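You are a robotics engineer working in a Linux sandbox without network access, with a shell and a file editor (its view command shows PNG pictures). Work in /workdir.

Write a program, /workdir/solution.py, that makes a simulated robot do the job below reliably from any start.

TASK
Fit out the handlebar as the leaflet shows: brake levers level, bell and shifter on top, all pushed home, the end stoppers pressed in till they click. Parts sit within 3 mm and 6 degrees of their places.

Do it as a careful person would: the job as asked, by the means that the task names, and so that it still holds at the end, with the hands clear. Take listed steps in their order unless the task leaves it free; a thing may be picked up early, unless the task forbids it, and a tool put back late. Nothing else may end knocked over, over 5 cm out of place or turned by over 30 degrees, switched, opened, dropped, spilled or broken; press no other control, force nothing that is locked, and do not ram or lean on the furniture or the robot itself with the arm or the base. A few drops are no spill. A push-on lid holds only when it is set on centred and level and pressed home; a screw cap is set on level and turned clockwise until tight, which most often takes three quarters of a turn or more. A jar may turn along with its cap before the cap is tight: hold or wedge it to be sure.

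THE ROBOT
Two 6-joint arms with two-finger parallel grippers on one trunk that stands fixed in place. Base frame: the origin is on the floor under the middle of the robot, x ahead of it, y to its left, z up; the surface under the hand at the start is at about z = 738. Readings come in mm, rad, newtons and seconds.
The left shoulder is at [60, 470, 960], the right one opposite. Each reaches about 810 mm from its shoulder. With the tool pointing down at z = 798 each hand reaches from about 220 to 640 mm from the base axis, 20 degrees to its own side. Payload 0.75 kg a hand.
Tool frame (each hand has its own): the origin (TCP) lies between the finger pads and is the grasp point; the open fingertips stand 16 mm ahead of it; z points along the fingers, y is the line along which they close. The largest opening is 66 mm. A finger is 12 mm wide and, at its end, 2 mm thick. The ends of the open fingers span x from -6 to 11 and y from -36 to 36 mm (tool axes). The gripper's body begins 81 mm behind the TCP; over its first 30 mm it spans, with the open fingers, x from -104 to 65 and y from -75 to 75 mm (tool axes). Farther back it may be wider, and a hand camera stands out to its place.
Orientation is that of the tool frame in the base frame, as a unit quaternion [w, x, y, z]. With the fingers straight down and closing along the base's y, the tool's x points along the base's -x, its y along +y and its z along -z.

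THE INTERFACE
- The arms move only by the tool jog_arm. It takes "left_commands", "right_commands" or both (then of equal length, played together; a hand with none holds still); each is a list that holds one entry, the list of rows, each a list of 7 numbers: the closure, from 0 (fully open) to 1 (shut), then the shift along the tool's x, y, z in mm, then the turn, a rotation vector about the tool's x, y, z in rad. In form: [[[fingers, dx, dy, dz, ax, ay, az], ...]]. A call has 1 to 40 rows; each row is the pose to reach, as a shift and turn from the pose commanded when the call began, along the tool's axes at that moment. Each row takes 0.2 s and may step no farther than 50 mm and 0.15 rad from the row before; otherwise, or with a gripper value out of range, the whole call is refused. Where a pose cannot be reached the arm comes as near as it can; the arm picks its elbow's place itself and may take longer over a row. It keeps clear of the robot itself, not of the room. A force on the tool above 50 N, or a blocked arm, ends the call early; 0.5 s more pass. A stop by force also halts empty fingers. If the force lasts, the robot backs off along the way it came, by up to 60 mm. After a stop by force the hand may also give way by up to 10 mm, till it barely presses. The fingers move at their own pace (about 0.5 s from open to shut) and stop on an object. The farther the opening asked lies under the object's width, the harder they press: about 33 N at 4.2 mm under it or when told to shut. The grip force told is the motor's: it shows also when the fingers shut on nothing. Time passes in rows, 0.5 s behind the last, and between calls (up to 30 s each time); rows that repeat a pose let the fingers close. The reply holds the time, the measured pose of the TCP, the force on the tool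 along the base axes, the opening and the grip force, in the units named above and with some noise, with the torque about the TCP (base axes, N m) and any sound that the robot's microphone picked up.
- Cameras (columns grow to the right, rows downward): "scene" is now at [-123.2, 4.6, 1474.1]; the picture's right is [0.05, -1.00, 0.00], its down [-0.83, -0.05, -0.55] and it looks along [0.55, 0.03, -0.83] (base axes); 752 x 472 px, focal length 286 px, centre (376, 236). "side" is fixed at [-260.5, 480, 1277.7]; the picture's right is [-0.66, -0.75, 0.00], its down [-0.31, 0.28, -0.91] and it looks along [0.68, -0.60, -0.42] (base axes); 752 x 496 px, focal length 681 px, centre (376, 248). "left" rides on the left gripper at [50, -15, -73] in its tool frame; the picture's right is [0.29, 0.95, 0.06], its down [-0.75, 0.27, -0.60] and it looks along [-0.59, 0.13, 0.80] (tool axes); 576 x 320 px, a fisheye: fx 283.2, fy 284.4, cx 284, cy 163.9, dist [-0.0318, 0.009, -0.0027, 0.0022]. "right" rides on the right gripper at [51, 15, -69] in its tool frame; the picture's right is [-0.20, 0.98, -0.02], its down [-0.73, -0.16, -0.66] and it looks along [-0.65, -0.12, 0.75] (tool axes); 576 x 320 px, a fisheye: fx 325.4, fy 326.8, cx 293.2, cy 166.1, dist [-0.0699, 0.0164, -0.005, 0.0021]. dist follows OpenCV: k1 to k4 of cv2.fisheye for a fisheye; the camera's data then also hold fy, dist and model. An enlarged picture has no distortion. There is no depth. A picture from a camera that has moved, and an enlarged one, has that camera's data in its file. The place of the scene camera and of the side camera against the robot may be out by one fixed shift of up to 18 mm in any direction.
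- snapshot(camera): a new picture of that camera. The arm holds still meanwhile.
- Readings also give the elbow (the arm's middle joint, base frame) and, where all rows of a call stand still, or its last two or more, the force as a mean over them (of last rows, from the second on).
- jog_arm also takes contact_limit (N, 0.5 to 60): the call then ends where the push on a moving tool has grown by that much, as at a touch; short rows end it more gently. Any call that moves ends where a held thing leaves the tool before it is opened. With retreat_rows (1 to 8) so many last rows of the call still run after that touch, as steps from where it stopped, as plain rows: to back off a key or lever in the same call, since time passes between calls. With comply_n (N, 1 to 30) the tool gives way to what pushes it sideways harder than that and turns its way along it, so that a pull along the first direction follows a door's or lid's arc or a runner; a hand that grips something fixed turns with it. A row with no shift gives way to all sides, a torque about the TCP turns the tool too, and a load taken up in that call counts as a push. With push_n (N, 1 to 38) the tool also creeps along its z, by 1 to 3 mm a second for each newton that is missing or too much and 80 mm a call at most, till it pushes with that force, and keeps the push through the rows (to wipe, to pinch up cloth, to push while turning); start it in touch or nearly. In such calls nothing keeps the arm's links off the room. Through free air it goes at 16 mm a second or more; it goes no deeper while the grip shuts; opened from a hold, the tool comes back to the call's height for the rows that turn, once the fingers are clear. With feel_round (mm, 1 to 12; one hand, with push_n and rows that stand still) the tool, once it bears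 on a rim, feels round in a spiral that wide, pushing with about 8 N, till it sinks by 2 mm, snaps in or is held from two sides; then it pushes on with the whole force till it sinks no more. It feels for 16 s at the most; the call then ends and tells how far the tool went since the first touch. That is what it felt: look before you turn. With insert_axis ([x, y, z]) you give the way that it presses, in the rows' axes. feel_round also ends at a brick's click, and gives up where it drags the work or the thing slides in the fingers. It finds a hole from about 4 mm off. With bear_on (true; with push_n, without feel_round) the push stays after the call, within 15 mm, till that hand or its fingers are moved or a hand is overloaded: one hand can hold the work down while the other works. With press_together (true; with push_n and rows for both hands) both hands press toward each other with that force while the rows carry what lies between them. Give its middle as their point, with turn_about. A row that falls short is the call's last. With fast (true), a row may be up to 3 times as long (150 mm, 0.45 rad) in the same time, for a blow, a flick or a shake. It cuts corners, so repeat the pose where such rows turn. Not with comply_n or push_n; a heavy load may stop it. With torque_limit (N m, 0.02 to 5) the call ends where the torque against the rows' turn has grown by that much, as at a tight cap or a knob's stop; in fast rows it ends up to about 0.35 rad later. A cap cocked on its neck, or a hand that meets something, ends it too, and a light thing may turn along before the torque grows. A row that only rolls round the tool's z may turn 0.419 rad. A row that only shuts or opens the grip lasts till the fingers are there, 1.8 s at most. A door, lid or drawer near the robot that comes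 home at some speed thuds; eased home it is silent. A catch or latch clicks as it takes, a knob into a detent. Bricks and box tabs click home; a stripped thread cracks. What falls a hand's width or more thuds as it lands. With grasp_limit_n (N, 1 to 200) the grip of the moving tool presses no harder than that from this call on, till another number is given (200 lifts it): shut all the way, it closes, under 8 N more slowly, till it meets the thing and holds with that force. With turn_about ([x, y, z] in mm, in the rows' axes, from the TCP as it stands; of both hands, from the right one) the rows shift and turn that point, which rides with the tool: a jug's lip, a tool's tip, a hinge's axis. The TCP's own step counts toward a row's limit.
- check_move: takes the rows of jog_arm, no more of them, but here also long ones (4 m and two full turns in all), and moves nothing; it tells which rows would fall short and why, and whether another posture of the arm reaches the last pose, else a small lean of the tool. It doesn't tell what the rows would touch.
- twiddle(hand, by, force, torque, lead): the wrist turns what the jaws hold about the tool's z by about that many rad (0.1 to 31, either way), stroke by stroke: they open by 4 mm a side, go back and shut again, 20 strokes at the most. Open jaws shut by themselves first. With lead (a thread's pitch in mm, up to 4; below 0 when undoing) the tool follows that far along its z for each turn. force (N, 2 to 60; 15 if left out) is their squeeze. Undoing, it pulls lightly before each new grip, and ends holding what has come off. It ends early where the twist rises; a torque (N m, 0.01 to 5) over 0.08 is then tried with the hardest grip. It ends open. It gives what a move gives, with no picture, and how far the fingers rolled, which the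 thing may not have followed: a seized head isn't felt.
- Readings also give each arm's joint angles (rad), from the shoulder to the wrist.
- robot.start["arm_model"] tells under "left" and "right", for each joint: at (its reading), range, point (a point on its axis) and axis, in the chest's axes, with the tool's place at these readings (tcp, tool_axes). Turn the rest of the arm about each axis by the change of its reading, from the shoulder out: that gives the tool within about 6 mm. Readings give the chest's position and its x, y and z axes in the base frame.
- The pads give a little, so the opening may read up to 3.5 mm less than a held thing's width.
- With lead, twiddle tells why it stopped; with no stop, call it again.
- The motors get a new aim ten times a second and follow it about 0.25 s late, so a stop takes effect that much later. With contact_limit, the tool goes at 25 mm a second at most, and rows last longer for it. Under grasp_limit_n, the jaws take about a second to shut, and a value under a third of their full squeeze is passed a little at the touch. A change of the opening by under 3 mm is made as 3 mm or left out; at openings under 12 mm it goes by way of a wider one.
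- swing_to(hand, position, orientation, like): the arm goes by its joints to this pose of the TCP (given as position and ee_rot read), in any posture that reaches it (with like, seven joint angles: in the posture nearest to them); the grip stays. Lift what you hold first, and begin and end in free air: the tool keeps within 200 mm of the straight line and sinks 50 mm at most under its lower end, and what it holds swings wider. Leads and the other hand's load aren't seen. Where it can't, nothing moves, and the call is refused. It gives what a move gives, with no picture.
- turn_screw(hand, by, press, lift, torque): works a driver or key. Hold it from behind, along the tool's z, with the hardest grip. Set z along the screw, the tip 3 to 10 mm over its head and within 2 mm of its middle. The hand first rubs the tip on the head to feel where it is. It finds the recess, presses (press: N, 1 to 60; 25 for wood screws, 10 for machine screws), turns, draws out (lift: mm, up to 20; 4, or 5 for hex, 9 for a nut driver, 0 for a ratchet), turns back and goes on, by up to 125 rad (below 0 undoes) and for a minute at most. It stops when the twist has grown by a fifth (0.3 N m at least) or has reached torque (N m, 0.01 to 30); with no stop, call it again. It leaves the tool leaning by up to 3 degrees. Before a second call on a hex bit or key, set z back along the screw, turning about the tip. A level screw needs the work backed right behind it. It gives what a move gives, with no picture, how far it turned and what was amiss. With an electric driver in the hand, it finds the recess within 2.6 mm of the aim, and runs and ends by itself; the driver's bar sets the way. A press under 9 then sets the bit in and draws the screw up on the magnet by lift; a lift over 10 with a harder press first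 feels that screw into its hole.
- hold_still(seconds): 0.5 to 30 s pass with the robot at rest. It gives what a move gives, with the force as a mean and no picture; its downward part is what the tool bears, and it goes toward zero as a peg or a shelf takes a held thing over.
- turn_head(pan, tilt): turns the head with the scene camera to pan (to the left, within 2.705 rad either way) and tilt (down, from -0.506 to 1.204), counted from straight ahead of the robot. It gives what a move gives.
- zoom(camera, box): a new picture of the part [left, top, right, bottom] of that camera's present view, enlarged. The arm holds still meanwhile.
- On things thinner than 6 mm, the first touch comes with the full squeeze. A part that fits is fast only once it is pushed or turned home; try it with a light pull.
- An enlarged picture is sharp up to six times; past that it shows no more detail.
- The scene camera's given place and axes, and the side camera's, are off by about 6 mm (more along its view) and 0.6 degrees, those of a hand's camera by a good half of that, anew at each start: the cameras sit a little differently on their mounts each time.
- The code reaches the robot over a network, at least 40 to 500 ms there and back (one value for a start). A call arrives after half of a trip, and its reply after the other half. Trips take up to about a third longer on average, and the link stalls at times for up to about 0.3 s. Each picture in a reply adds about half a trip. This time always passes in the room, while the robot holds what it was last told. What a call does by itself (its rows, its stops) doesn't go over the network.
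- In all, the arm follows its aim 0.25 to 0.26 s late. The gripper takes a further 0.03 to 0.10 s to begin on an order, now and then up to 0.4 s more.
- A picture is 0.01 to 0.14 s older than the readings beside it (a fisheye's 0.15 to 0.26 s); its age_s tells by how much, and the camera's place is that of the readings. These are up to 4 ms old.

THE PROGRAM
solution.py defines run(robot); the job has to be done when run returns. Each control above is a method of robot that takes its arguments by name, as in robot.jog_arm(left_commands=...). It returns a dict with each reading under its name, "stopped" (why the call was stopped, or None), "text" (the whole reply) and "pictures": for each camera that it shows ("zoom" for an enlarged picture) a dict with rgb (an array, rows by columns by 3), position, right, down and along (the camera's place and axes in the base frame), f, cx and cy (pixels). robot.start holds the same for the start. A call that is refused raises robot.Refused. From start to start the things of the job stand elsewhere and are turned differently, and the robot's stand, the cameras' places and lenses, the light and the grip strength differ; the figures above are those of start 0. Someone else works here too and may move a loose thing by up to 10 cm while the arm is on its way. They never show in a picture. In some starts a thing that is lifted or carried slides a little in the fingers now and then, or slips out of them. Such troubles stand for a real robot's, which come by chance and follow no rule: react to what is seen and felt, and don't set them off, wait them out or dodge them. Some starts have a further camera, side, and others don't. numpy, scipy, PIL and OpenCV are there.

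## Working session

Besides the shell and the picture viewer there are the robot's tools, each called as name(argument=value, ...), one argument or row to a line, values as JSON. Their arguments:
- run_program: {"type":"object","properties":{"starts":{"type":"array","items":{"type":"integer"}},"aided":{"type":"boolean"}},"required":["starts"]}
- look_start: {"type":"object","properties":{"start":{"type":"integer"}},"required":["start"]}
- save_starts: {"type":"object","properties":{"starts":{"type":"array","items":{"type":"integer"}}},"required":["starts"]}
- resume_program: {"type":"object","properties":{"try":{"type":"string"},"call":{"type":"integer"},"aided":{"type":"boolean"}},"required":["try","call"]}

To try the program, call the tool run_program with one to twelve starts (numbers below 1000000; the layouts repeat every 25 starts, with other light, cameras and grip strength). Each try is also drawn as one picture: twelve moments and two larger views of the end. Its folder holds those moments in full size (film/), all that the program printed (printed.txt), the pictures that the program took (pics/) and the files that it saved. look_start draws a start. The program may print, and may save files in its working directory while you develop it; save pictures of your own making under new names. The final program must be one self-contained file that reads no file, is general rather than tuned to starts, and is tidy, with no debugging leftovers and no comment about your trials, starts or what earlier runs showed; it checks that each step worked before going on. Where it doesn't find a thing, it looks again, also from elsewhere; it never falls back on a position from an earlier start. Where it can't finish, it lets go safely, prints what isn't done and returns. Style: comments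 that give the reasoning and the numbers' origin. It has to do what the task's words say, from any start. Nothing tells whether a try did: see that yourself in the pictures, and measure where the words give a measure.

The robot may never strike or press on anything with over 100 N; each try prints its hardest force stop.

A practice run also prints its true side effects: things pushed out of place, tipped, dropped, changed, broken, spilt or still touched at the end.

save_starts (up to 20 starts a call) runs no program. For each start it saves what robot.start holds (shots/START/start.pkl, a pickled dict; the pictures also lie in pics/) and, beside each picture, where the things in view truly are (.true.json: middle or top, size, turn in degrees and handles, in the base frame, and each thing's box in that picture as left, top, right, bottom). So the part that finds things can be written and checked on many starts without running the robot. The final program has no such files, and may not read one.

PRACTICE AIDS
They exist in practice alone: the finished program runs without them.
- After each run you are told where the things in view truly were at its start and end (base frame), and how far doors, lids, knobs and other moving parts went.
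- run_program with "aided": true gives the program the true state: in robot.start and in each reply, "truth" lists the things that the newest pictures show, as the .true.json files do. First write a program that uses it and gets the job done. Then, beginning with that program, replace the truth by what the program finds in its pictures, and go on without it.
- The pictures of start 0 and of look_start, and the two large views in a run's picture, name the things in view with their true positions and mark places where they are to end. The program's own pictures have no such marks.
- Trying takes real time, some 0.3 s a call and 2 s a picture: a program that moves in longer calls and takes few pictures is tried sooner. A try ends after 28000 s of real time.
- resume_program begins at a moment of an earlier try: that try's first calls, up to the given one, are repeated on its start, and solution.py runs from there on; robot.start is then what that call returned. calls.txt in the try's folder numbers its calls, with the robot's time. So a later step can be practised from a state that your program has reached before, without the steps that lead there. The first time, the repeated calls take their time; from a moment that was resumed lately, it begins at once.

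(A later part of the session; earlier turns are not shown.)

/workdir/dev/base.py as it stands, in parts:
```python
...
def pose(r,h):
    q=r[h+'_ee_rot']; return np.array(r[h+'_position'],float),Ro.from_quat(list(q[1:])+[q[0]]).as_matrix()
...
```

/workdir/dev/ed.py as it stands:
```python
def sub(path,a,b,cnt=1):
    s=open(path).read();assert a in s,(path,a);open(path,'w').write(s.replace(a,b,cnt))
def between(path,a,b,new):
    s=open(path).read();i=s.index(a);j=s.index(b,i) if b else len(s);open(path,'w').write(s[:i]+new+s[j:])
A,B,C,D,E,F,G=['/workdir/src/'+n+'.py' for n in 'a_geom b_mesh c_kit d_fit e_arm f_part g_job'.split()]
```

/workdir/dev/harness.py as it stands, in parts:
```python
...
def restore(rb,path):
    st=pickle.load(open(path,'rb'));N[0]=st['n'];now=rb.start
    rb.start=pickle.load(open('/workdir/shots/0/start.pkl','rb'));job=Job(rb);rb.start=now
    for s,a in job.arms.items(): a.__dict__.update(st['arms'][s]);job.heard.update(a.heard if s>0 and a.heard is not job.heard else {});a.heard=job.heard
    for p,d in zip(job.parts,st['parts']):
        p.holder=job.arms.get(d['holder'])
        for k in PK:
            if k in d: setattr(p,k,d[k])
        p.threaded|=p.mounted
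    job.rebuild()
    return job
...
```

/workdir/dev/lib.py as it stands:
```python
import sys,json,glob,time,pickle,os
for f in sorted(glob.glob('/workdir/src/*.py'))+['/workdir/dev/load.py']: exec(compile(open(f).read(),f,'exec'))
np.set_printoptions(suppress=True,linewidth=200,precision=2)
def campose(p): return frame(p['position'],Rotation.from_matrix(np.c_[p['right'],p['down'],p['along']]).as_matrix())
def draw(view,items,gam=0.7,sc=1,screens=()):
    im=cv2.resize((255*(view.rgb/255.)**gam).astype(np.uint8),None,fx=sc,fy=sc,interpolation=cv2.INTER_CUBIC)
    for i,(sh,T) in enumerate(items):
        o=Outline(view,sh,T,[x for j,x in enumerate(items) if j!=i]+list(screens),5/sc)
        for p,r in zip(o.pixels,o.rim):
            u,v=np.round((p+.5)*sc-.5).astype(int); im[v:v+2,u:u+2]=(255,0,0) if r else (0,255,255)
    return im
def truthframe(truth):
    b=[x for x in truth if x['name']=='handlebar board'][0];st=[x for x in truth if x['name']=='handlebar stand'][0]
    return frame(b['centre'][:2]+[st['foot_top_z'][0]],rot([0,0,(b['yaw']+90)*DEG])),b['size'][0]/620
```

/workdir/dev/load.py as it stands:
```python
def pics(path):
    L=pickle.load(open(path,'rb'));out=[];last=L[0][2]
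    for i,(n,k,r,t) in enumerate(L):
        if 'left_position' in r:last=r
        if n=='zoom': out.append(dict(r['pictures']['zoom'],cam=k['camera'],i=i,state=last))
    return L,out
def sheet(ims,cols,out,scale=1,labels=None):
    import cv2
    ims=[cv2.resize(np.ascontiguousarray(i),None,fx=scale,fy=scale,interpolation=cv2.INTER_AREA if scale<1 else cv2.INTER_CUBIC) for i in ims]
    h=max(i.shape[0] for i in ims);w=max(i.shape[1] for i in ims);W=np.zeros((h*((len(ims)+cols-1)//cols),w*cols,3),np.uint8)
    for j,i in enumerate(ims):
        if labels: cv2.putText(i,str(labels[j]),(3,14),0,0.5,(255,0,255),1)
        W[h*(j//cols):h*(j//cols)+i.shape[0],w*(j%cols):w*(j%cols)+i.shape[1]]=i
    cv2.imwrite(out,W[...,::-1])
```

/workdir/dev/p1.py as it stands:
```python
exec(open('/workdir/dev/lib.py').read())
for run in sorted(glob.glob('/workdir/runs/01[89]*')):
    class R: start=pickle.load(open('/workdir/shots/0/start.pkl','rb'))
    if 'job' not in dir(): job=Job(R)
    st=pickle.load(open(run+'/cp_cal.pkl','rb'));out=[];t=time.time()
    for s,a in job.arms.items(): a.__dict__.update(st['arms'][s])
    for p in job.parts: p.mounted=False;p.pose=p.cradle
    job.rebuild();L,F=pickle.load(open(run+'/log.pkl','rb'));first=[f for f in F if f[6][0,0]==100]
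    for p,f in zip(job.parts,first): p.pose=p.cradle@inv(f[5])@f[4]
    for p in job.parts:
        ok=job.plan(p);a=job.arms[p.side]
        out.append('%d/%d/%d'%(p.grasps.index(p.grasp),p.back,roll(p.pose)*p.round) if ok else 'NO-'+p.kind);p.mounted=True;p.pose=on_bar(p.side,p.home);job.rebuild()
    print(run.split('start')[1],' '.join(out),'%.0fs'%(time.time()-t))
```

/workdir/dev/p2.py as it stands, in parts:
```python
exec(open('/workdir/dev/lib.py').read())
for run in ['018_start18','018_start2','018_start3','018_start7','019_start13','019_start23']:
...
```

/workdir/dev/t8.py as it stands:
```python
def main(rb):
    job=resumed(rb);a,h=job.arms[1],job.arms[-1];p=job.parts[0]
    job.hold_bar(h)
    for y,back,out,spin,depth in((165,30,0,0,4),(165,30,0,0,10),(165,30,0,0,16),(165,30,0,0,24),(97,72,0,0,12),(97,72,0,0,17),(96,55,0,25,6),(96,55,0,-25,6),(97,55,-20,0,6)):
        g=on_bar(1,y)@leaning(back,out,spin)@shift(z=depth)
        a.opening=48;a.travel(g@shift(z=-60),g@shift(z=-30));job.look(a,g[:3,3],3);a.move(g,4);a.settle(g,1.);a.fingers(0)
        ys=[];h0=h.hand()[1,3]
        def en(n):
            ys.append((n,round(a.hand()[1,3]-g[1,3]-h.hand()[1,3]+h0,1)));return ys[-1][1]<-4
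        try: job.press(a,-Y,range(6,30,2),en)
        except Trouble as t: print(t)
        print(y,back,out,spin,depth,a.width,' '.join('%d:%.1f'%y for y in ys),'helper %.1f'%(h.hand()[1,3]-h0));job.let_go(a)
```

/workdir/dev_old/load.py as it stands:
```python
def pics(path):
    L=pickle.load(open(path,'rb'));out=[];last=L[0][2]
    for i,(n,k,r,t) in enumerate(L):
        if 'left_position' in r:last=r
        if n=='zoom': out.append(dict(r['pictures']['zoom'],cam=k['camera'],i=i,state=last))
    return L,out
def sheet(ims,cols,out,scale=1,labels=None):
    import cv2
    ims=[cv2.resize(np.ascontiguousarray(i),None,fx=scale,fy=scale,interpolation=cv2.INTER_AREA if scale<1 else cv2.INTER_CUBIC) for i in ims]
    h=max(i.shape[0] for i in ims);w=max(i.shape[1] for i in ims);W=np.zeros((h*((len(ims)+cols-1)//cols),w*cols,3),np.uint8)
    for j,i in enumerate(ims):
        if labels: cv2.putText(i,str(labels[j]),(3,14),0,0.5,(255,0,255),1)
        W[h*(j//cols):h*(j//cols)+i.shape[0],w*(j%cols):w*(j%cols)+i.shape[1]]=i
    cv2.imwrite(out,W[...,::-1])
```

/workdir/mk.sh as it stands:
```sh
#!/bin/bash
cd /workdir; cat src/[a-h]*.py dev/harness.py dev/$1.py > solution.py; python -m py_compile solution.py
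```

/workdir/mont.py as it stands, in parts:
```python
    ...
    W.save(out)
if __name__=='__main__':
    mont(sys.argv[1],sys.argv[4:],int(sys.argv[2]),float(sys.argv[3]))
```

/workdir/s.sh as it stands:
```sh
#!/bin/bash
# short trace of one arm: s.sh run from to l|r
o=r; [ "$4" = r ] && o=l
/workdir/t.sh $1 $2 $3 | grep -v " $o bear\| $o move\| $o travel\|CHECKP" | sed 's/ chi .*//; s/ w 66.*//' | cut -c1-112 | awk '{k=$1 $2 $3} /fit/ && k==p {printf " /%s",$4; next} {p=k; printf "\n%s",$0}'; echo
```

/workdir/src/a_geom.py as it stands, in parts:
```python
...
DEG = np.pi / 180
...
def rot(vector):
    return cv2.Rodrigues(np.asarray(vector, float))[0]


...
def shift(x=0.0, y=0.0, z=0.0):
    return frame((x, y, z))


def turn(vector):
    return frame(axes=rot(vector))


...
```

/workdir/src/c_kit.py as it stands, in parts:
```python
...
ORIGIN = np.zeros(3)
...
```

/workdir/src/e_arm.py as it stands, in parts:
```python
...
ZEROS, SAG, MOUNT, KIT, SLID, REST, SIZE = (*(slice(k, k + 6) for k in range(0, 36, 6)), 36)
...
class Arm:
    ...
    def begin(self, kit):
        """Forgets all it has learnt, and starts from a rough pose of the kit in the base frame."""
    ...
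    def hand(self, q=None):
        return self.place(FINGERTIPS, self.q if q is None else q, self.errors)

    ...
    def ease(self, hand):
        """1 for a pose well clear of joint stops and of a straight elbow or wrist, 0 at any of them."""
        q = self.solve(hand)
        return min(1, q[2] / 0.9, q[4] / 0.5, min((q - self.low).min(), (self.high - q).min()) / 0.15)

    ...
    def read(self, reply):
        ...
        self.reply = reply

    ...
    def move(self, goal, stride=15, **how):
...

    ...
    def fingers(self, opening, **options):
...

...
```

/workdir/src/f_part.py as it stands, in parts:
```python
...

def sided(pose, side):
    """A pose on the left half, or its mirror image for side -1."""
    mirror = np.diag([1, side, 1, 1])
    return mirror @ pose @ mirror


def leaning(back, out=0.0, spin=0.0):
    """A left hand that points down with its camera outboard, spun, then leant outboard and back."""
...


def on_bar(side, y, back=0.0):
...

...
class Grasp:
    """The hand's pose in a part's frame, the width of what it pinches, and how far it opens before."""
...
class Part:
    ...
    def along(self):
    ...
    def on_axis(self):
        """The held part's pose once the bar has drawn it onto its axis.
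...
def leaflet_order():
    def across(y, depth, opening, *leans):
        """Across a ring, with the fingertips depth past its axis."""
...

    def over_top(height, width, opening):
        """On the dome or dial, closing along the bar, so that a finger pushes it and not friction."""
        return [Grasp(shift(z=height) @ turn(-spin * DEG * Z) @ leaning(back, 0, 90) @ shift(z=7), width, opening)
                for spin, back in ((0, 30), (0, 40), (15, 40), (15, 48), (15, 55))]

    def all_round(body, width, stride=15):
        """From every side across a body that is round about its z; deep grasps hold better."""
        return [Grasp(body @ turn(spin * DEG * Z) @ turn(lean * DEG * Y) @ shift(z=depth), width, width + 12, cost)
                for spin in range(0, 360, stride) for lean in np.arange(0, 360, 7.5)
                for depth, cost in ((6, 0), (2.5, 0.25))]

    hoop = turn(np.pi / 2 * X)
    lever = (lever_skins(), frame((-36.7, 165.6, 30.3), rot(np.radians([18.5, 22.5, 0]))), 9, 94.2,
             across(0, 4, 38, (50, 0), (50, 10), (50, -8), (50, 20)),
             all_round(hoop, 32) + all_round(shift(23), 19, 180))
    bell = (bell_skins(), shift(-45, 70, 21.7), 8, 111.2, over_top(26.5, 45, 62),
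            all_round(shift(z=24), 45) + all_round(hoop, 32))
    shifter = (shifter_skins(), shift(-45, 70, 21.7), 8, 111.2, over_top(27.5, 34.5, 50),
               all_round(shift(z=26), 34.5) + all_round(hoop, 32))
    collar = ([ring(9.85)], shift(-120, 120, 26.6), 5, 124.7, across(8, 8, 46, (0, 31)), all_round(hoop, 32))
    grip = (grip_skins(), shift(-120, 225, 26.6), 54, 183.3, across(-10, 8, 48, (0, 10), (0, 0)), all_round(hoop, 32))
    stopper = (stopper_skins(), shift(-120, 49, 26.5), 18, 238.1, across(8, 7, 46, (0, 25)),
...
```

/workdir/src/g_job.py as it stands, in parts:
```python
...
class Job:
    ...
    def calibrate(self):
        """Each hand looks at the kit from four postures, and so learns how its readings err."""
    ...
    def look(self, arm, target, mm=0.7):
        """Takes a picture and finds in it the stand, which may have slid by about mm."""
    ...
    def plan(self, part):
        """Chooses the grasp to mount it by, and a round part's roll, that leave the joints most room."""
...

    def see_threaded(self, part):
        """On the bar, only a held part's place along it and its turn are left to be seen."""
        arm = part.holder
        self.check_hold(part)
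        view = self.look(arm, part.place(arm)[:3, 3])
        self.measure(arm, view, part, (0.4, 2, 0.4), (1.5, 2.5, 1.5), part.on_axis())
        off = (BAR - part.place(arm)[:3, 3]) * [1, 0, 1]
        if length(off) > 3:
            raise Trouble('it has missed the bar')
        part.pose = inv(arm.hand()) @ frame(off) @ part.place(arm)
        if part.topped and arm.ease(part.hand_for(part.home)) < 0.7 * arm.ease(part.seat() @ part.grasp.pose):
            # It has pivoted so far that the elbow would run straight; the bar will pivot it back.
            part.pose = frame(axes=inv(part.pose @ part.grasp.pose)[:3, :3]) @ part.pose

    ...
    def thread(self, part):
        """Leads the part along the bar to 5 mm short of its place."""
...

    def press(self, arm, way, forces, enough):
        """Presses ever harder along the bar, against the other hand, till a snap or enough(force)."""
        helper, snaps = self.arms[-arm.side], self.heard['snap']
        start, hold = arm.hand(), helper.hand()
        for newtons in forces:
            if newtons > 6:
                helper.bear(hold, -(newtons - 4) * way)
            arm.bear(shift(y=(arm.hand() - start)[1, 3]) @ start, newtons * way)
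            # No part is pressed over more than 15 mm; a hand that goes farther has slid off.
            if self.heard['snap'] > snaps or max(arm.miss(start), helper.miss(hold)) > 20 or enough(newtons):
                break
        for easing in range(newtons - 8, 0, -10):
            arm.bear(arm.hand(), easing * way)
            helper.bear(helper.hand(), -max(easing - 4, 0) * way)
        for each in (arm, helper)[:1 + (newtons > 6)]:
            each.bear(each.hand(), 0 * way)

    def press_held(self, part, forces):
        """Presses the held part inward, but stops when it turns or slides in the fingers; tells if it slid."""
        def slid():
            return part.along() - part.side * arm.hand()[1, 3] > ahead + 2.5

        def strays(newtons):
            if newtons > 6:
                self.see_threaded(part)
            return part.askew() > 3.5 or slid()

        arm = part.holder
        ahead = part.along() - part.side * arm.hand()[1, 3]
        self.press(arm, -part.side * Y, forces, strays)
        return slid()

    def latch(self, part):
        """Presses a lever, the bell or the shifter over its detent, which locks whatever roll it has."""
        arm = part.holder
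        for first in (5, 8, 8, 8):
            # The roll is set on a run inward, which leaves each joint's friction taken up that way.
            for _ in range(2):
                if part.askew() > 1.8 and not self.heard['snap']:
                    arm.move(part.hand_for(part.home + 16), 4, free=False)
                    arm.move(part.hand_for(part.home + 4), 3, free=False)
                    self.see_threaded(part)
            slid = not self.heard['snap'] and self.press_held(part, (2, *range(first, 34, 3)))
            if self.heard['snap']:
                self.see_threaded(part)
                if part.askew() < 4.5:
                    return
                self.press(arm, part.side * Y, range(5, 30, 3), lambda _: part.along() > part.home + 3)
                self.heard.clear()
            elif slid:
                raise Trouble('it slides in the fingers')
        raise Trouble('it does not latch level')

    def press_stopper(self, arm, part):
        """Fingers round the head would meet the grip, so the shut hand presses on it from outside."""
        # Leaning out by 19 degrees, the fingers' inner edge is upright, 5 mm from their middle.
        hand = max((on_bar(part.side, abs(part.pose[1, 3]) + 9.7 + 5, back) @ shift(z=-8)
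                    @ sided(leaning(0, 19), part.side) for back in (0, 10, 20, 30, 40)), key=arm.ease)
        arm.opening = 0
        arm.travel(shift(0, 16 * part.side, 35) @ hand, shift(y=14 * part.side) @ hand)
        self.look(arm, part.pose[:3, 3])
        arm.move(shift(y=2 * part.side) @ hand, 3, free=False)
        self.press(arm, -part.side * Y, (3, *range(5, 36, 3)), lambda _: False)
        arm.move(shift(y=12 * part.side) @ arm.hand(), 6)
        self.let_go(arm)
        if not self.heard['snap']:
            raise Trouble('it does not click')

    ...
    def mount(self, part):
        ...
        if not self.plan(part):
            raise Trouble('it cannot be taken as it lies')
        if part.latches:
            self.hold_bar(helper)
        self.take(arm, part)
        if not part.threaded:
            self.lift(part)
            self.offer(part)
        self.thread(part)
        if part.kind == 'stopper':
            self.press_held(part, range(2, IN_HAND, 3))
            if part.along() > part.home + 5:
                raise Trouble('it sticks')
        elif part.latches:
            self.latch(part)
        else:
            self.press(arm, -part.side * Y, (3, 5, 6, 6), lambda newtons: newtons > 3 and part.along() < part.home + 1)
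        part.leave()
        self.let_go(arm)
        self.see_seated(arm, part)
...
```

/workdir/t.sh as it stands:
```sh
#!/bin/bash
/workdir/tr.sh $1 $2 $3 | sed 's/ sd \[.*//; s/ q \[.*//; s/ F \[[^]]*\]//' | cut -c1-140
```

View /workdir/v/o.png

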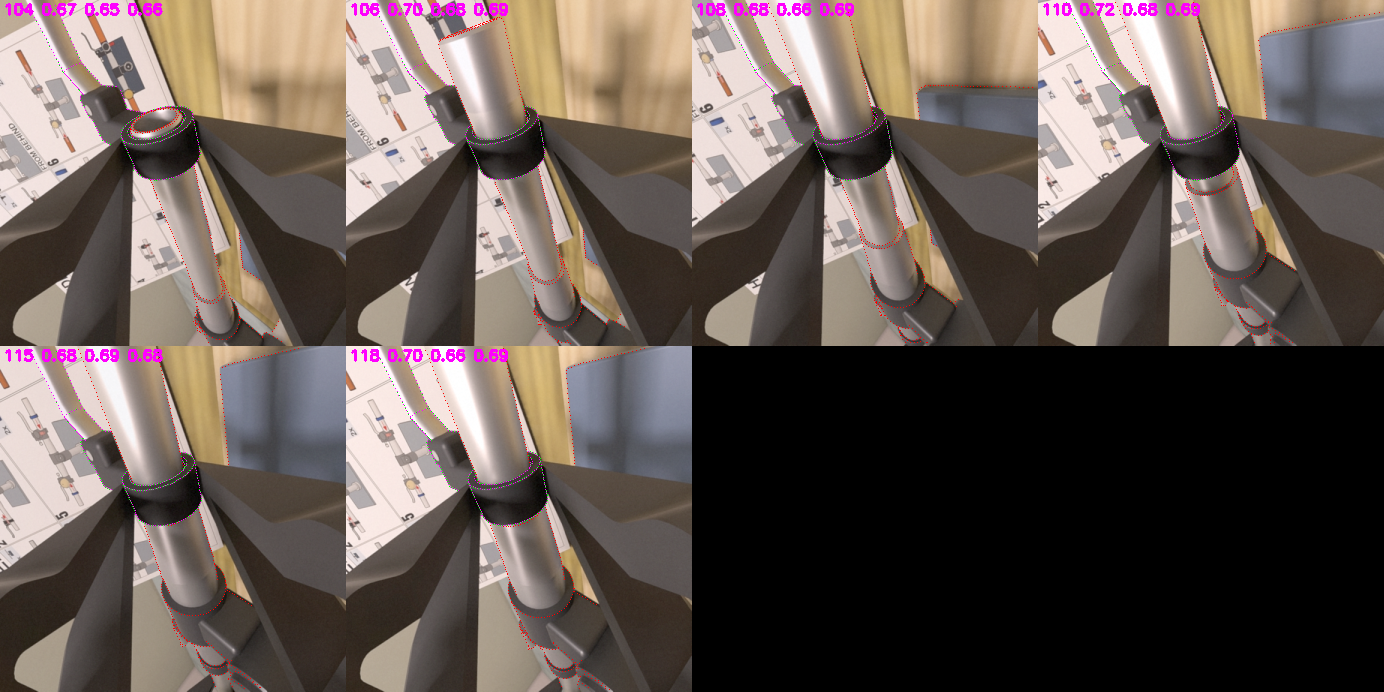

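View /workdir/v/o1.png

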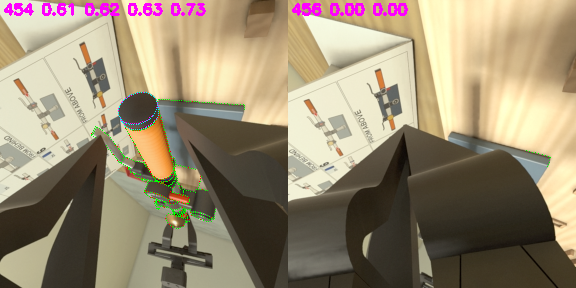

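```bash
cd /workdir && cat > dev/p3.py <<'E'
exec(open('/workdir/dev/lib.py').read())
class R: start=pickle.load(open('/workdir/shots/0/start.pkl','rb'))
job=Job(R);print(job.arms[1].low/DEG,job.arms[1].high/DEG,job.arms[1].shoulder,job.arms[1].links)
def layouts():
    for n in range(25):
        tr=json.load(open(glob.glob(f'/workdir/shots/{n}/**/*scene.true.json',recursive=True)[0]))
        tr=tr if isinstance(tr,list) else tr['things']
        try: K,s=truthframe(tr)
        except IndexError: continue
        for a in job.arms.values(): a.begin(K);a.errors[SIZE]=s
        yield n
if __name__=='__main__':
  for n in layouts():
    print(n,' | '.join(' ; '.join(' '.join('%d'%min(9,max(-1,10*a.ease(on_bar(sd,97)@sided(leaning(b,o)@shift(z=d),sd)))) for o in (-16,-8,0,10,20)) for b,d in((50,4),(68,15),(90,38))) for sd,a in job.arms.items()).replace('-1','-'))
E
python dev/p3.py; for r in 024_start1 024_start16 024_start18; do grep -A1 snap runs/$r/trace.txt | grep -o "bear \[[^]]*\]" | tr -s ' ' | tr '\n' ' '; echo; done
```

```text
[-175.01  -92.8    -9.22 -175.02 -105.05 -175.03] [174.99  81.2  166.78 174.98 125.95 174.97] [ 60.2 470.2 960. ] [305.83 299.95 199.81]
0 6 9 9 9 5 ; 8 9 9 9 9 ; 3 9 9 9 9 | 9 9 9 8 4 ; 9 9 9 9 9 ; 9 9 9 9 9
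1 9 9 9 9 7 ; 9 9 9 9 9 ; 9 9 9 9 9 | 9 9 9 9 4 ; 9 9 9 9 9 ; 9 9 9 9 9
2 9 9 9 9 8 ; 9 9 9 9 9 ; 9 9 9 9 9 | - 3 6 9 6 ; - 6 8 9 7 ; - - 2 8 9
3 9 9 9 6 1 ; 9 9 9 9 9 ; 9 9 9 9 9 | 3 7 9 9 7 ; 6 9 9 9 9 ; - 4 9 9 9
4 9 9 9 8 5 ; 9 9 9 9 9 ; 9 9 9 9 9 | - - 5 8 8 ; - 0 7 9 9 ; - - - 5 9
5 7 9 9 9 6 ; 8 9 9 9 9 ; 4 9 9 9 9 | 9 9 9 8 4 ; 9 9 9 9 9 ; 9 9 9 9 9
6 9 9 9 9 7 ; 9 9 9 9 9 ; 9 9 9 9 9 | 7 9 9 9 4 ; 9 9 9 9 9 ; 4 9 9 9 9
7 1 7 9 9 8 ; 4 8 9 9 9 ; - 2 8 9 9 | 9 9 9 7 4 ; 9 9 9 9 9 ; 9 9 9 9 9
8 9 9 9 7 3 ; 9 9 9 9 9 ; 9 9 9 9 9 | 9 9 9 9 7 ; 9 9 9 9 9 ; 9 9 9 9 9
9 9 9 9 9 5 ; 9 9 9 9 9 ; 9 9 9 9 9 | 8 9 9 9 4 ; 9 9 9 9 9 ; 8 9 9 9 9
10 8 9 9 9 9 ; 9 9 9 9 9 ; 6 9 9 9 9 | 9 9 9 4 0 ; 9 9 9 9 6 ; 9 9 9 9 4
11 9 9 9 5 1 ; 9 9 9 9 9 ; 9 9 9 9 9 | 9 9 9 9 9 ; 9 9 9 9 9 ; 8 9 9 9 9
12 9 9 9 9 8 ; 9 9 9 9 9 ; 9 9 9 9 9 | 8 9 9 9 5 ; 9 9 9 9 9 ; 6 9 9 9 9
13 9 9 9 7 4 ; 9 9 9 9 9 ; 9 9 9 9 9 | 4 7 9 9 8 ; 6 9 9 9 9 ; - 5 9 9 9
14 9 9 9 8 4 ; 9 9 9 9 9 ; 9 9 9 9 9 | 7 9 9 9 4 ; 8 9 9 9 9 ; 2 7 9 9 9
15 9 9 9 5 1 ; 9 9 9 9 9 ; 9 9 9 9 8 | 6 9 9 9 9 ; 7 9 9 9 9 ; 2 8 9 9 9
16 9 9 9 7 3 ; 9 9 9 9 9 ; 9 9 9 9 9 | 9 9 9 9 7 ; 9 9 9 9 9 ; 7 9 9 9 9
17 9 9 9 9 7 ; 9 9 9 9 9 ; 9 9 9 9 9 | 6 8 9 9 4 ; 8 9 9 9 9 ; 2 8 9 9 9
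18 9 9 9 9 5 ; 9 9 9 9 9 ; 9 9 9 9 9 | - - - 4 6 ; - - 1 7 5 ; - - - - 1
19 9 9 9 7 2 ; 9 9 9 9 9 ; 9 9 9 9 9 | 8 9 9 9 7 ; 9 9 9 9 9 ; 5 9 9 9 9
20 9 9 9 9 6 ; 9 9 9 9 9 ; 9 9 9 9 9 | 9 9 9 8 4 ; 9 9 9 9 9 ; 9 9 9 9 9
21 9 9 9 7 2 ; 9 9 9 9 9 ; 9 9 9 9 9 | 9 9 9 9 7 ; 9 9 9 9 9 ; 9 9 9 9 9
22 9 9 9 7 3 ; 9 9 9 9 9 ; 9 9 9 9 9 | 6 8 9 9 6 ; 7 9 9 9 9 ; 0 6 9 9 9
23 9 9 9 9 6 ; 9 9 9 9 9 ; 9 9 9 9 9 | - - 5 8 7 ; - 0 7 9 8 ; - - - 4 8
24 2 6 9 9 6 ; 5 8 9 9 9 ; - 3 9 9 9 | 9 9 9 7 3 ; 9 9 9 9 9 ; 9 9 9 9 9
bear [ -0. -14. -0.] bear [ 0. 17. 0.] bear [-0. -5. -0.] bear [ 0. 14. 0.] bear [ -0. -14. -0.] bear [ 0. 17. 0.] 
bear [ -0. -14. -0.] bear [ 0. 11. 0.] bear [ 0. 13. 0.] bear [ 0. 11. 0.] bear [ 0. 13. 0.] bear [ 0. 17. 0.] 
bear [ -0. -14. -0.] bear [ 0. 14. 0.] bear [ 0. 10. 0.] bear [0. 8. 0.] bear [ -0. -17. -0.] bear [ -0. -13. -0.] 
```

```bash
cd /workdir && python - <<'E'
exec(open('dev/ed.py').read())
sub(G,'''    def latch(self, part):''','''    def deepen(self, part):
        """Pushes the fingers farther over a threaded lever's ring, for they press it home by friction alone.

        Their tips, all that fits into the cradle, slide at about 11 N; 15 mm back they hold 17 N.
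        The upper fingertip meets the lever's body and rolls it ahead by some 18 degrees.
        """
        arm, place = part.holder, part.place(part.holder)
        arm.fingers(0, grasp_limit_n=12)
        arm.move(place @ turn(-18 * DEG * Y) @ inv(part.pose) @ shift(z=11), 1.5, free=False)
        arm.fingers(0, grasp_limit_n=200)
        part.pose = inv(arm.hand()) @ place
        self.see_threaded(part, 6)

    def latch(self, part):''')
sub(G,"    def see_threaded(self, part):","    def see_threaded(self, part, degrees=2.5):")
sub(G,"(1.5, 2.5, 1.5), part.on_axis())","(1.5, degrees, 1.5), part.on_axis())")
sub(G,"""        self.thread(part)
""","""        self.thread(part)
        if part.kind == 'lever':
            self.deepen(part)
""")
sub(G,"""        self.look(arm, part.pose[:3, 3])
        arm.move(shift(y=2""","""        arm.move(shift(y=2""")
open('dev/t8.py','w').write('''_l=Job.latch
def latch(job,p):
    _l(job,p);a=p.holder;ys=[];y0=p.along()-p.side*a.hand()[1,3]
    def en(n):
        job.see_threaded(p);ys.append((n,p.along()-p.side*a.hand()[1,3]-y0));return ys[-1][1]>3
    job.press(a,-p.side*Y,range(8,30,2),en);print(p.name,a.width,' '.join('%d:%.1f'%y for y in ys))
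Job.latch=latch
def main(rb):
    job=Job(rb);job.calibrate()
    for p in job.parts[:2]: job.mount(p) if job.plan(p) else 0
''')
E
./mk.sh t8
```

```text
(no output)
```

run_program(
  starts=[1,2],
  aided=true,
)

```text
start 1: the program crashed; ended at 154 s after 75 calls; force stops 0; side effects: bar stand is still touched; brake lever left is still touched; picture: runs/025_start1/film.png
truly, at the start (base frame, mm): grip collar middle [292.0, 135.0, 784.0], turned 6.0 degrees; handlebar grip middle [282.0, 236.0, 784.0], turned -174.0 degrees; grip collar middle [315.0, -96.0, 784.0], turned 6.0 degrees; handlebar grip middle [325.0, -198.0, 784.0], turned -174.0 degrees; brake lever middle [391.0, 225.0, 789.0], turned 10.0 degrees; bicycle bell middle [367.0, 115.0, 791.0], turned 1.0 degrees; bar end stopper middle [299.0, 63.0, 784.0], turned 6.0 degrees; brake lever middle [430.0, -165.0, 789.0], turned 1.0 degrees; thumb shifter middle [370.0, -20.0, 786.0], turned 11.0 degrees; bar end stopper middle [308.0, -24.0, 784.0], turned 6.0 degrees; handlebar stand middle [491.0, 38.0, 833.0], turned -84.0 degrees; handlebar board middle [419.0, 31.0, 763.0], turned -84.0 degrees
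truly, at the end (base frame, mm): grip collar middle [292.0, 135.0, 784.0], turned 6.0 degrees; handlebar grip middle [282.0, 236.0, 784.0], turned -174.0 degrees; grip collar middle [315.0, -97.0, 784.0], turned 6.0 degrees; handlebar grip middle [325.0, -198.0, 784.0], turned -174.0 degrees; brake lever middle [525.0, 170.0, 880.0], turned 6.0 degrees; bicycle bell middle [367.0, 115.0, 791.0], turned 1.0 degrees; bar end stopper middle [299.0, 63.0, 784.0], turned 6.0 degrees; brake lever middle [430.0, -165.0, 789.0], turned 2.0 degrees; thumb shifter middle [370.0, -20.0, 786.0], turned 11.0 degrees; bar end stopper middle [308.0, -25.0, 784.0], turned 6.0 degrees; handlebar stand middle [491.0, 38.0, 833.0], turned -84.0 degrees; handlebar board middle [419.0, 30.0, 763.0], turned -84.0 degrees; rusty bearing middle [633.0, 258.0, 771.0], turned 96.0 degrees; handlebar leaflet middle [730.0, -11.0, 882.0], turned -73.0 degrees; yellow cycling jersey middle [567.0, -461.0, 783.0], its own corners (two of the hem, then the upper outer ends) [[598.0, -518.0, 749.0], [546.0, -472.0, 749.0], [568.0, -354.0, 749.0], [604.0, -433.0, 749.0]], the middle of its top edge [587.0, -443.0, 825.0], 17% lying open; scrap tray middle [679.0, 372.0, 760.0], turned -89.0 degrees
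Traceback (most recent call last):
  File "solution.py", line 1572, in run
    try: main(rb)
         ~~~~^^^^
  File "solution.py", line 1583, in main
    for p in job.parts[:2]: job.mount(p) if job.plan(p) else 0
                            ~~~~~~~~~^^^
  File "solution.py", line 1545, in g
    try: r=f(self,*a,**k)
           ~^^^^^^^^^^^^^
  File "solution.py", line 1396, in mount
    self.latch(part)
    ~~~~~~~~~~^^^^^^
  File "solution.py", line 1576, in latch
    _l(job,p);a=p.holder;ys=[];y0=p.along()-p.side*a.hand()[1,3]
    ~~^^^^^^^
  File "solution.py", line 1356, in latch
    raise Trouble('it slides in the fingers')
<run_path>.Trouble: it slides in the fingers

start 2: the program crashed; ended at 151 s after 80 calls; force stops 0; side effects: bar stand is still touched; brake lever left is still touched; picture: runs/025_start2/film.png
truly, at the start (base frame, mm): grip collar middle [263.0, 211.0, 780.0], turned 14.0 degrees; handlebar grip middle [238.0, 306.0, 780.0], turned -166.0 degrees; grip collar middle [318.0, -7.0, 780.0], turned 14.0 degrees; handlebar grip middle [342.0, -102.0, 780.0], turned -166.0 degrees; brake lever middle [345.0, 305.0, 782.0], turned 16.0 degrees; bicycle bell middle [338.0, 182.0, 786.0], turned 14.0 degrees; bar end stopper middle [280.0, 143.0, 780.0], turned 14.0 degrees; brake lever middle [438.0, -55.0, 784.0], turned 10.0 degrees; thumb shifter middle [364.0, 53.0, 781.0], turned 14.0 degrees; bar end stopper middle [301.0, 61.0, 780.0], turned 14.0 degrees; handlebar stand middle [467.0, 147.0, 827.0], turned -76.0 degrees; handlebar board middle [399.0, 130.0, 759.0], turned -76.0 degrees; rusty bearing middle [576.0, 386.0, 768.0], turned 104.0 degrees
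truly, at the end (base frame, mm): grip collar middle [263.0, 211.0, 780.0], turned 14.0 degrees; handlebar grip middle [238.0, 306.0, 780.0], turned -166.0 degrees; grip collar middle [318.0, -7.0, 780.0], turned 14.0 degrees; handlebar grip middle [342.0, -102.0, 780.0], turned -166.0 degrees; brake lever middle [481.0, 278.0, 872.0], turned 14.0 degrees; bicycle bell middle [338.0, 182.0, 786.0], turned 14.0 degrees; bar end stopper middle [280.0, 143.0, 780.0], turned 14.0 degrees; brake lever middle [438.0, -55.0, 784.0], turned 10.0 degrees; thumb shifter middle [364.0, 53.0, 781.0], turned 14.0 degrees; bar end stopper middle [301.0, 61.0, 780.0], turned 14.0 degrees; handlebar stand middle [467.0, 147.0, 827.0], turned -76.0 degrees; handlebar board middle [399.0, 130.0, 759.0], turned -76.0 degrees; rusty bearing middle [576.0, 386.0, 768.0], turned 104.0 degrees; handlebar leaflet middle [779.0, 108.0, 882.0], turned -84.0 degrees; scrap tray middle [607.0, 492.0, 758.0], turned -82.0 degrees; yellow cycling jersey middle [618.0, -334.0, 779.0], its own corners (two of the hem, then the upper outer ends) [[657.0, -386.0, 746.0], [599.0, -349.0, 746.0], [603.0, -229.0, 746.0], [651.0, -301.0, 745.0]], the middle of its top edge [635.0, -314.0, 821.0], 17% lying open
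Traceback (most recent call last):
  File "solution.py", line 1572, in run
    try: main(rb)
         ~~~~^^^^
  File "solution.py", line 1583, in main
    for p in job.parts[:2]: job.mount(p) if job.plan(p) else 0
                            ~~~~~~~~~^^^
  File "solution.py", line 1545, in g
    try: r=f(self,*a,**k)
           ~^^^^^^^^^^^^^
  File "solution.py", line 1396, in mount
    self.latch(part)
    ~~~~~~~~~~^^^^^^
  File "solution.py", line 1576, in latch
    _l(job,p);a=p.holder;ys=[];y0=p.along()-p.side*a.hand()[1,3]
    ~~^^^^^^^
  File "solution.py", line 1356, in latch
    raise Trouble('it slides in the fingers')
<run_path>.Trouble: it slides in the fingers
```

```bash
cd /workdir && ./s.sh 025_start1 52 76 l | grep -v "fit stand"
```

```text
52 l move at [100.4 105.9 121] err [-0.2 -2.4 -0.5] [-0.3 0.1 0] P [-2 1 1] w 29.0
53 fit lever 0.74 n138 [-0 -0.1 -0.4] [-0.2 -2.4 0.2] /0.74
53 PART left lever (true [524 179 880] |roll| 0.0) [-0 105.4 -0.4] axis [-0.2 -0.2] roll -0.0
55 l move at [105.7 100.3 121.2] err [-5.7 -6.9 2.4] [-0.4 -0.2 -0.6] P [5 0 -2] w 29.2
57 fit lever 0.68 n105 [0.2 -6.3 -0.1] [-0.9 -3.8 0.5] /0.68
57 PART left lever (true [525 173 882] |roll| 4.5) [0.2 99.3 -0.1] axis [-0.4 -0.9] roll -5.0
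58 l move at [104.1 111.1 121.3] err [-1 -0.3 0.5] [0.1 -0.1 -0.1] P [1 0 -4] w 29.0
59 l move at [104.1 98.7 120.9] err [-1 -0.7 0] [0.1 -0 -0.2] P [-3 2 1] w 29.0
60 fit lever 0.63 n99 [-0 -0.4 -0.3] [-0 -1.5 -0.3] /0.63
60 PART left lever (true [525 171 880] |roll| 0.7) [-0 97 -0.3] axis [0.3 -0] roll -0.0
61 l bear [-0 -2 -0] at [104.8 97.2 120.5] err [0.3 -1.4 -0.2] [-0.1 -0 0.3] P [1 -3 -1] w 29.0
62 l bear [-0 -5 -0] at [104.9 97.1 120.5] err [0.4 -0.1 -0.2] [-0.2 0 0.4] P [-0 -6 0] w 29.0
64 l bear [-0 -8 -0] at [105.1 96.8 120.4] err [0.6 -0.4 -0.2] [-0.2 0.2 0.5] P [0 -9 2] w 29.0
65 fit lever 0.67 n104 [0.4 0.5 -0.3] [-0.3 0.8 0.3] /0.67
65 PART left lever (true [525 170 880] |roll| 0.0) [0.4 95.8 -0.3] axis [-0.3 -0.3] roll 0.2
67 l bear [-0 -11 -0] at [105.1 96.9 120.5] err [0.6 -0.1 -0.2] [0.1 0.3 0.5] P [1 -13 2] w 29.0
68 fit lever 0.66 n101 [0.3 0 -0.3] [-0 -0.2 0] /0.69
68 PART left lever (true [525 169 880] |roll| 0.0) [0.3 95.6 -0.3] axis [-0 -0] roll 0.3
70 l bear [-0 -14 -0] at [105.1 93.5 120.3] err [0.6 -3.4 -0.4] [-0.3 0.2 -0] P [-2 -12 3] w 29.0
71 fit lever 0.67 n100 [0.4 3.1 -0.5] [-0.3 -0.1 0.2] /0.70
71 PART left lever (true [525 169 880] |roll| 0.0) [0.4 95.5 -0.5] axis [-0.2 -0.3] roll 0.2
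72 l bear [-0 -6 -0] at [105.5 93.1 120.2] err [0.3 -0.4 -0.2] [-0.1 0.2 0.1] P [-2 -5 3] w 29.0
74 l bear [-0 -0 -0] at [105.9 93 120.5] err [0.4 -0.1 0.3] [0 0 0.1] P [1 -1 -0] w 29.0
75 TROUBLE mount it slides in the fingers
```

```bash
cd /workdir && python - <<'E'
exec(open('dev/ed.py').read())
between(G,"    def deepen(self","    def latch(self","")
sub(G,"    def see_threaded(self, part, degrees=2.5):","    def see_threaded(self, part):")
sub(G,"(1.5, degrees, 1.5), part.on_axis())","(1.5, 2.5, 1.5), part.on_axis())")
sub(G,"""        if part.kind == 'lever':
            self.deepen(part)
""","")
sub(F,'''    def over_top(height''','''    def cornerwise(*outs):
        """From edge to edge of a lever's ring, so that the outboard finger pushes it at a slant.

        Squarely across, the fingers would push by friction alone, and slide at about 11 N.
        """
        return [Grasp(shift(y=1.5) @ leaning(50, 0, SLANT) @ turn(-out * DEG * Y) @ shift(z=4), 35.5, 42)
                for out in outs]

    def over_top(height''')
sub(F,"across(0, 4, 38, (50, 0), (50, 10), (50, -8), (50, 20))","cornerwise(0, 10, -8, 20)")
sub(F,"def sided(","SLANT = 26\n\n\ndef sided(")
sub(G,"    def press(self, arm, way, forces, enough):","    def press(self, arm, way, forces, enough, lean=ORIGIN):")
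sub(G,"@ start, newtons * way)\n","@ start, newtons * way + max(newtons - 9, 0) * lean)\n")
sub(G,"        self.press(arm, -part.side * Y, forces, strays)","        self.press(arm, -part.side * Y, forces, strays, 1.5 * (part.kind == 'lever') * rot(40 * DEG * Y) @ -Z)")
E
python - <<'E'
exec(open('/workdir/dev/lib.py').read())
p=leaflet_order()[0]
for g in p.grasps[:2]: print(g.pose[:3])
print((leaning(50,10))[:3])
E
python dev/p1.py | cut -c1-22 | tr '\n' ';'; sed -i 's/    for p in job.parts\[:2\]: job.mount(p) if job.plan(p) else 0/    try:\n        for p in job.parts[:2]: job.mount(p) if job.plan(p) else 0\n    except Trouble as t: print(t)/; s/range(8,30,2),en)/range(8,24,2),en,1.5*rot(40*DEG*Y)@-Z)/' dev/t8.py; ./mk.sh t8
```

```text
[[-0.28  0.58  0.77  3.06]
 [ 0.9   0.44  0.    1.5 ]
 [-0.34  0.69 -0.64 -2.57]]
[[-0.14  0.58  0.8   3.21]
 [ 0.89  0.44 -0.16  0.88]
 [-0.44  0.69 -0.57 -2.3 ]]
[[ 0.13  0.64  0.75  0.  ]
 [ 0.98  0.   -0.17  0.  ]
 [-0.11  0.77 -0.63  0.  ]]
0 0/0/0 2/0/0 1/0/0 0/;1 0/0/0 2/0/0 0/0/0 1/;18 2/0/0 2/0/0 0/0/0 3;2 0/0/0 0/0/0 0/0/0 2/;3 2/0/0 0/0/0 0/0/0 2/;5 0/0/0 2/0/0 1/0/0 0/;6 0/0/0 2/0/0 0/0/0 1/;7 0/0/0 2/0/0 1/0/0 0/;1 0/0/0 2/0/0 0/0/0 1/;10 0/0/0 2/0/0 0/0/0 0;11 2/0/0 0/0/0 0/0/0 0;12 0/0/0 2/0/0 0/0/0 1;13 2/0/0 0/0/0 0/0/0 2;14 2/0/0 0/0/0 0/0/0 1;15 2/0/0 0/0/0 0/0/0 1;16 2/0/0 0/0/0 0/0/0 0;17 0/0/0 0/0/0 0/0/0 1;19 2/0/0 0/0/0 0/0/0 0;23 2/0/0 1/0/0 0/0/0 2;8 2/0/0 0/0/0 0/0/0 0/;
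```

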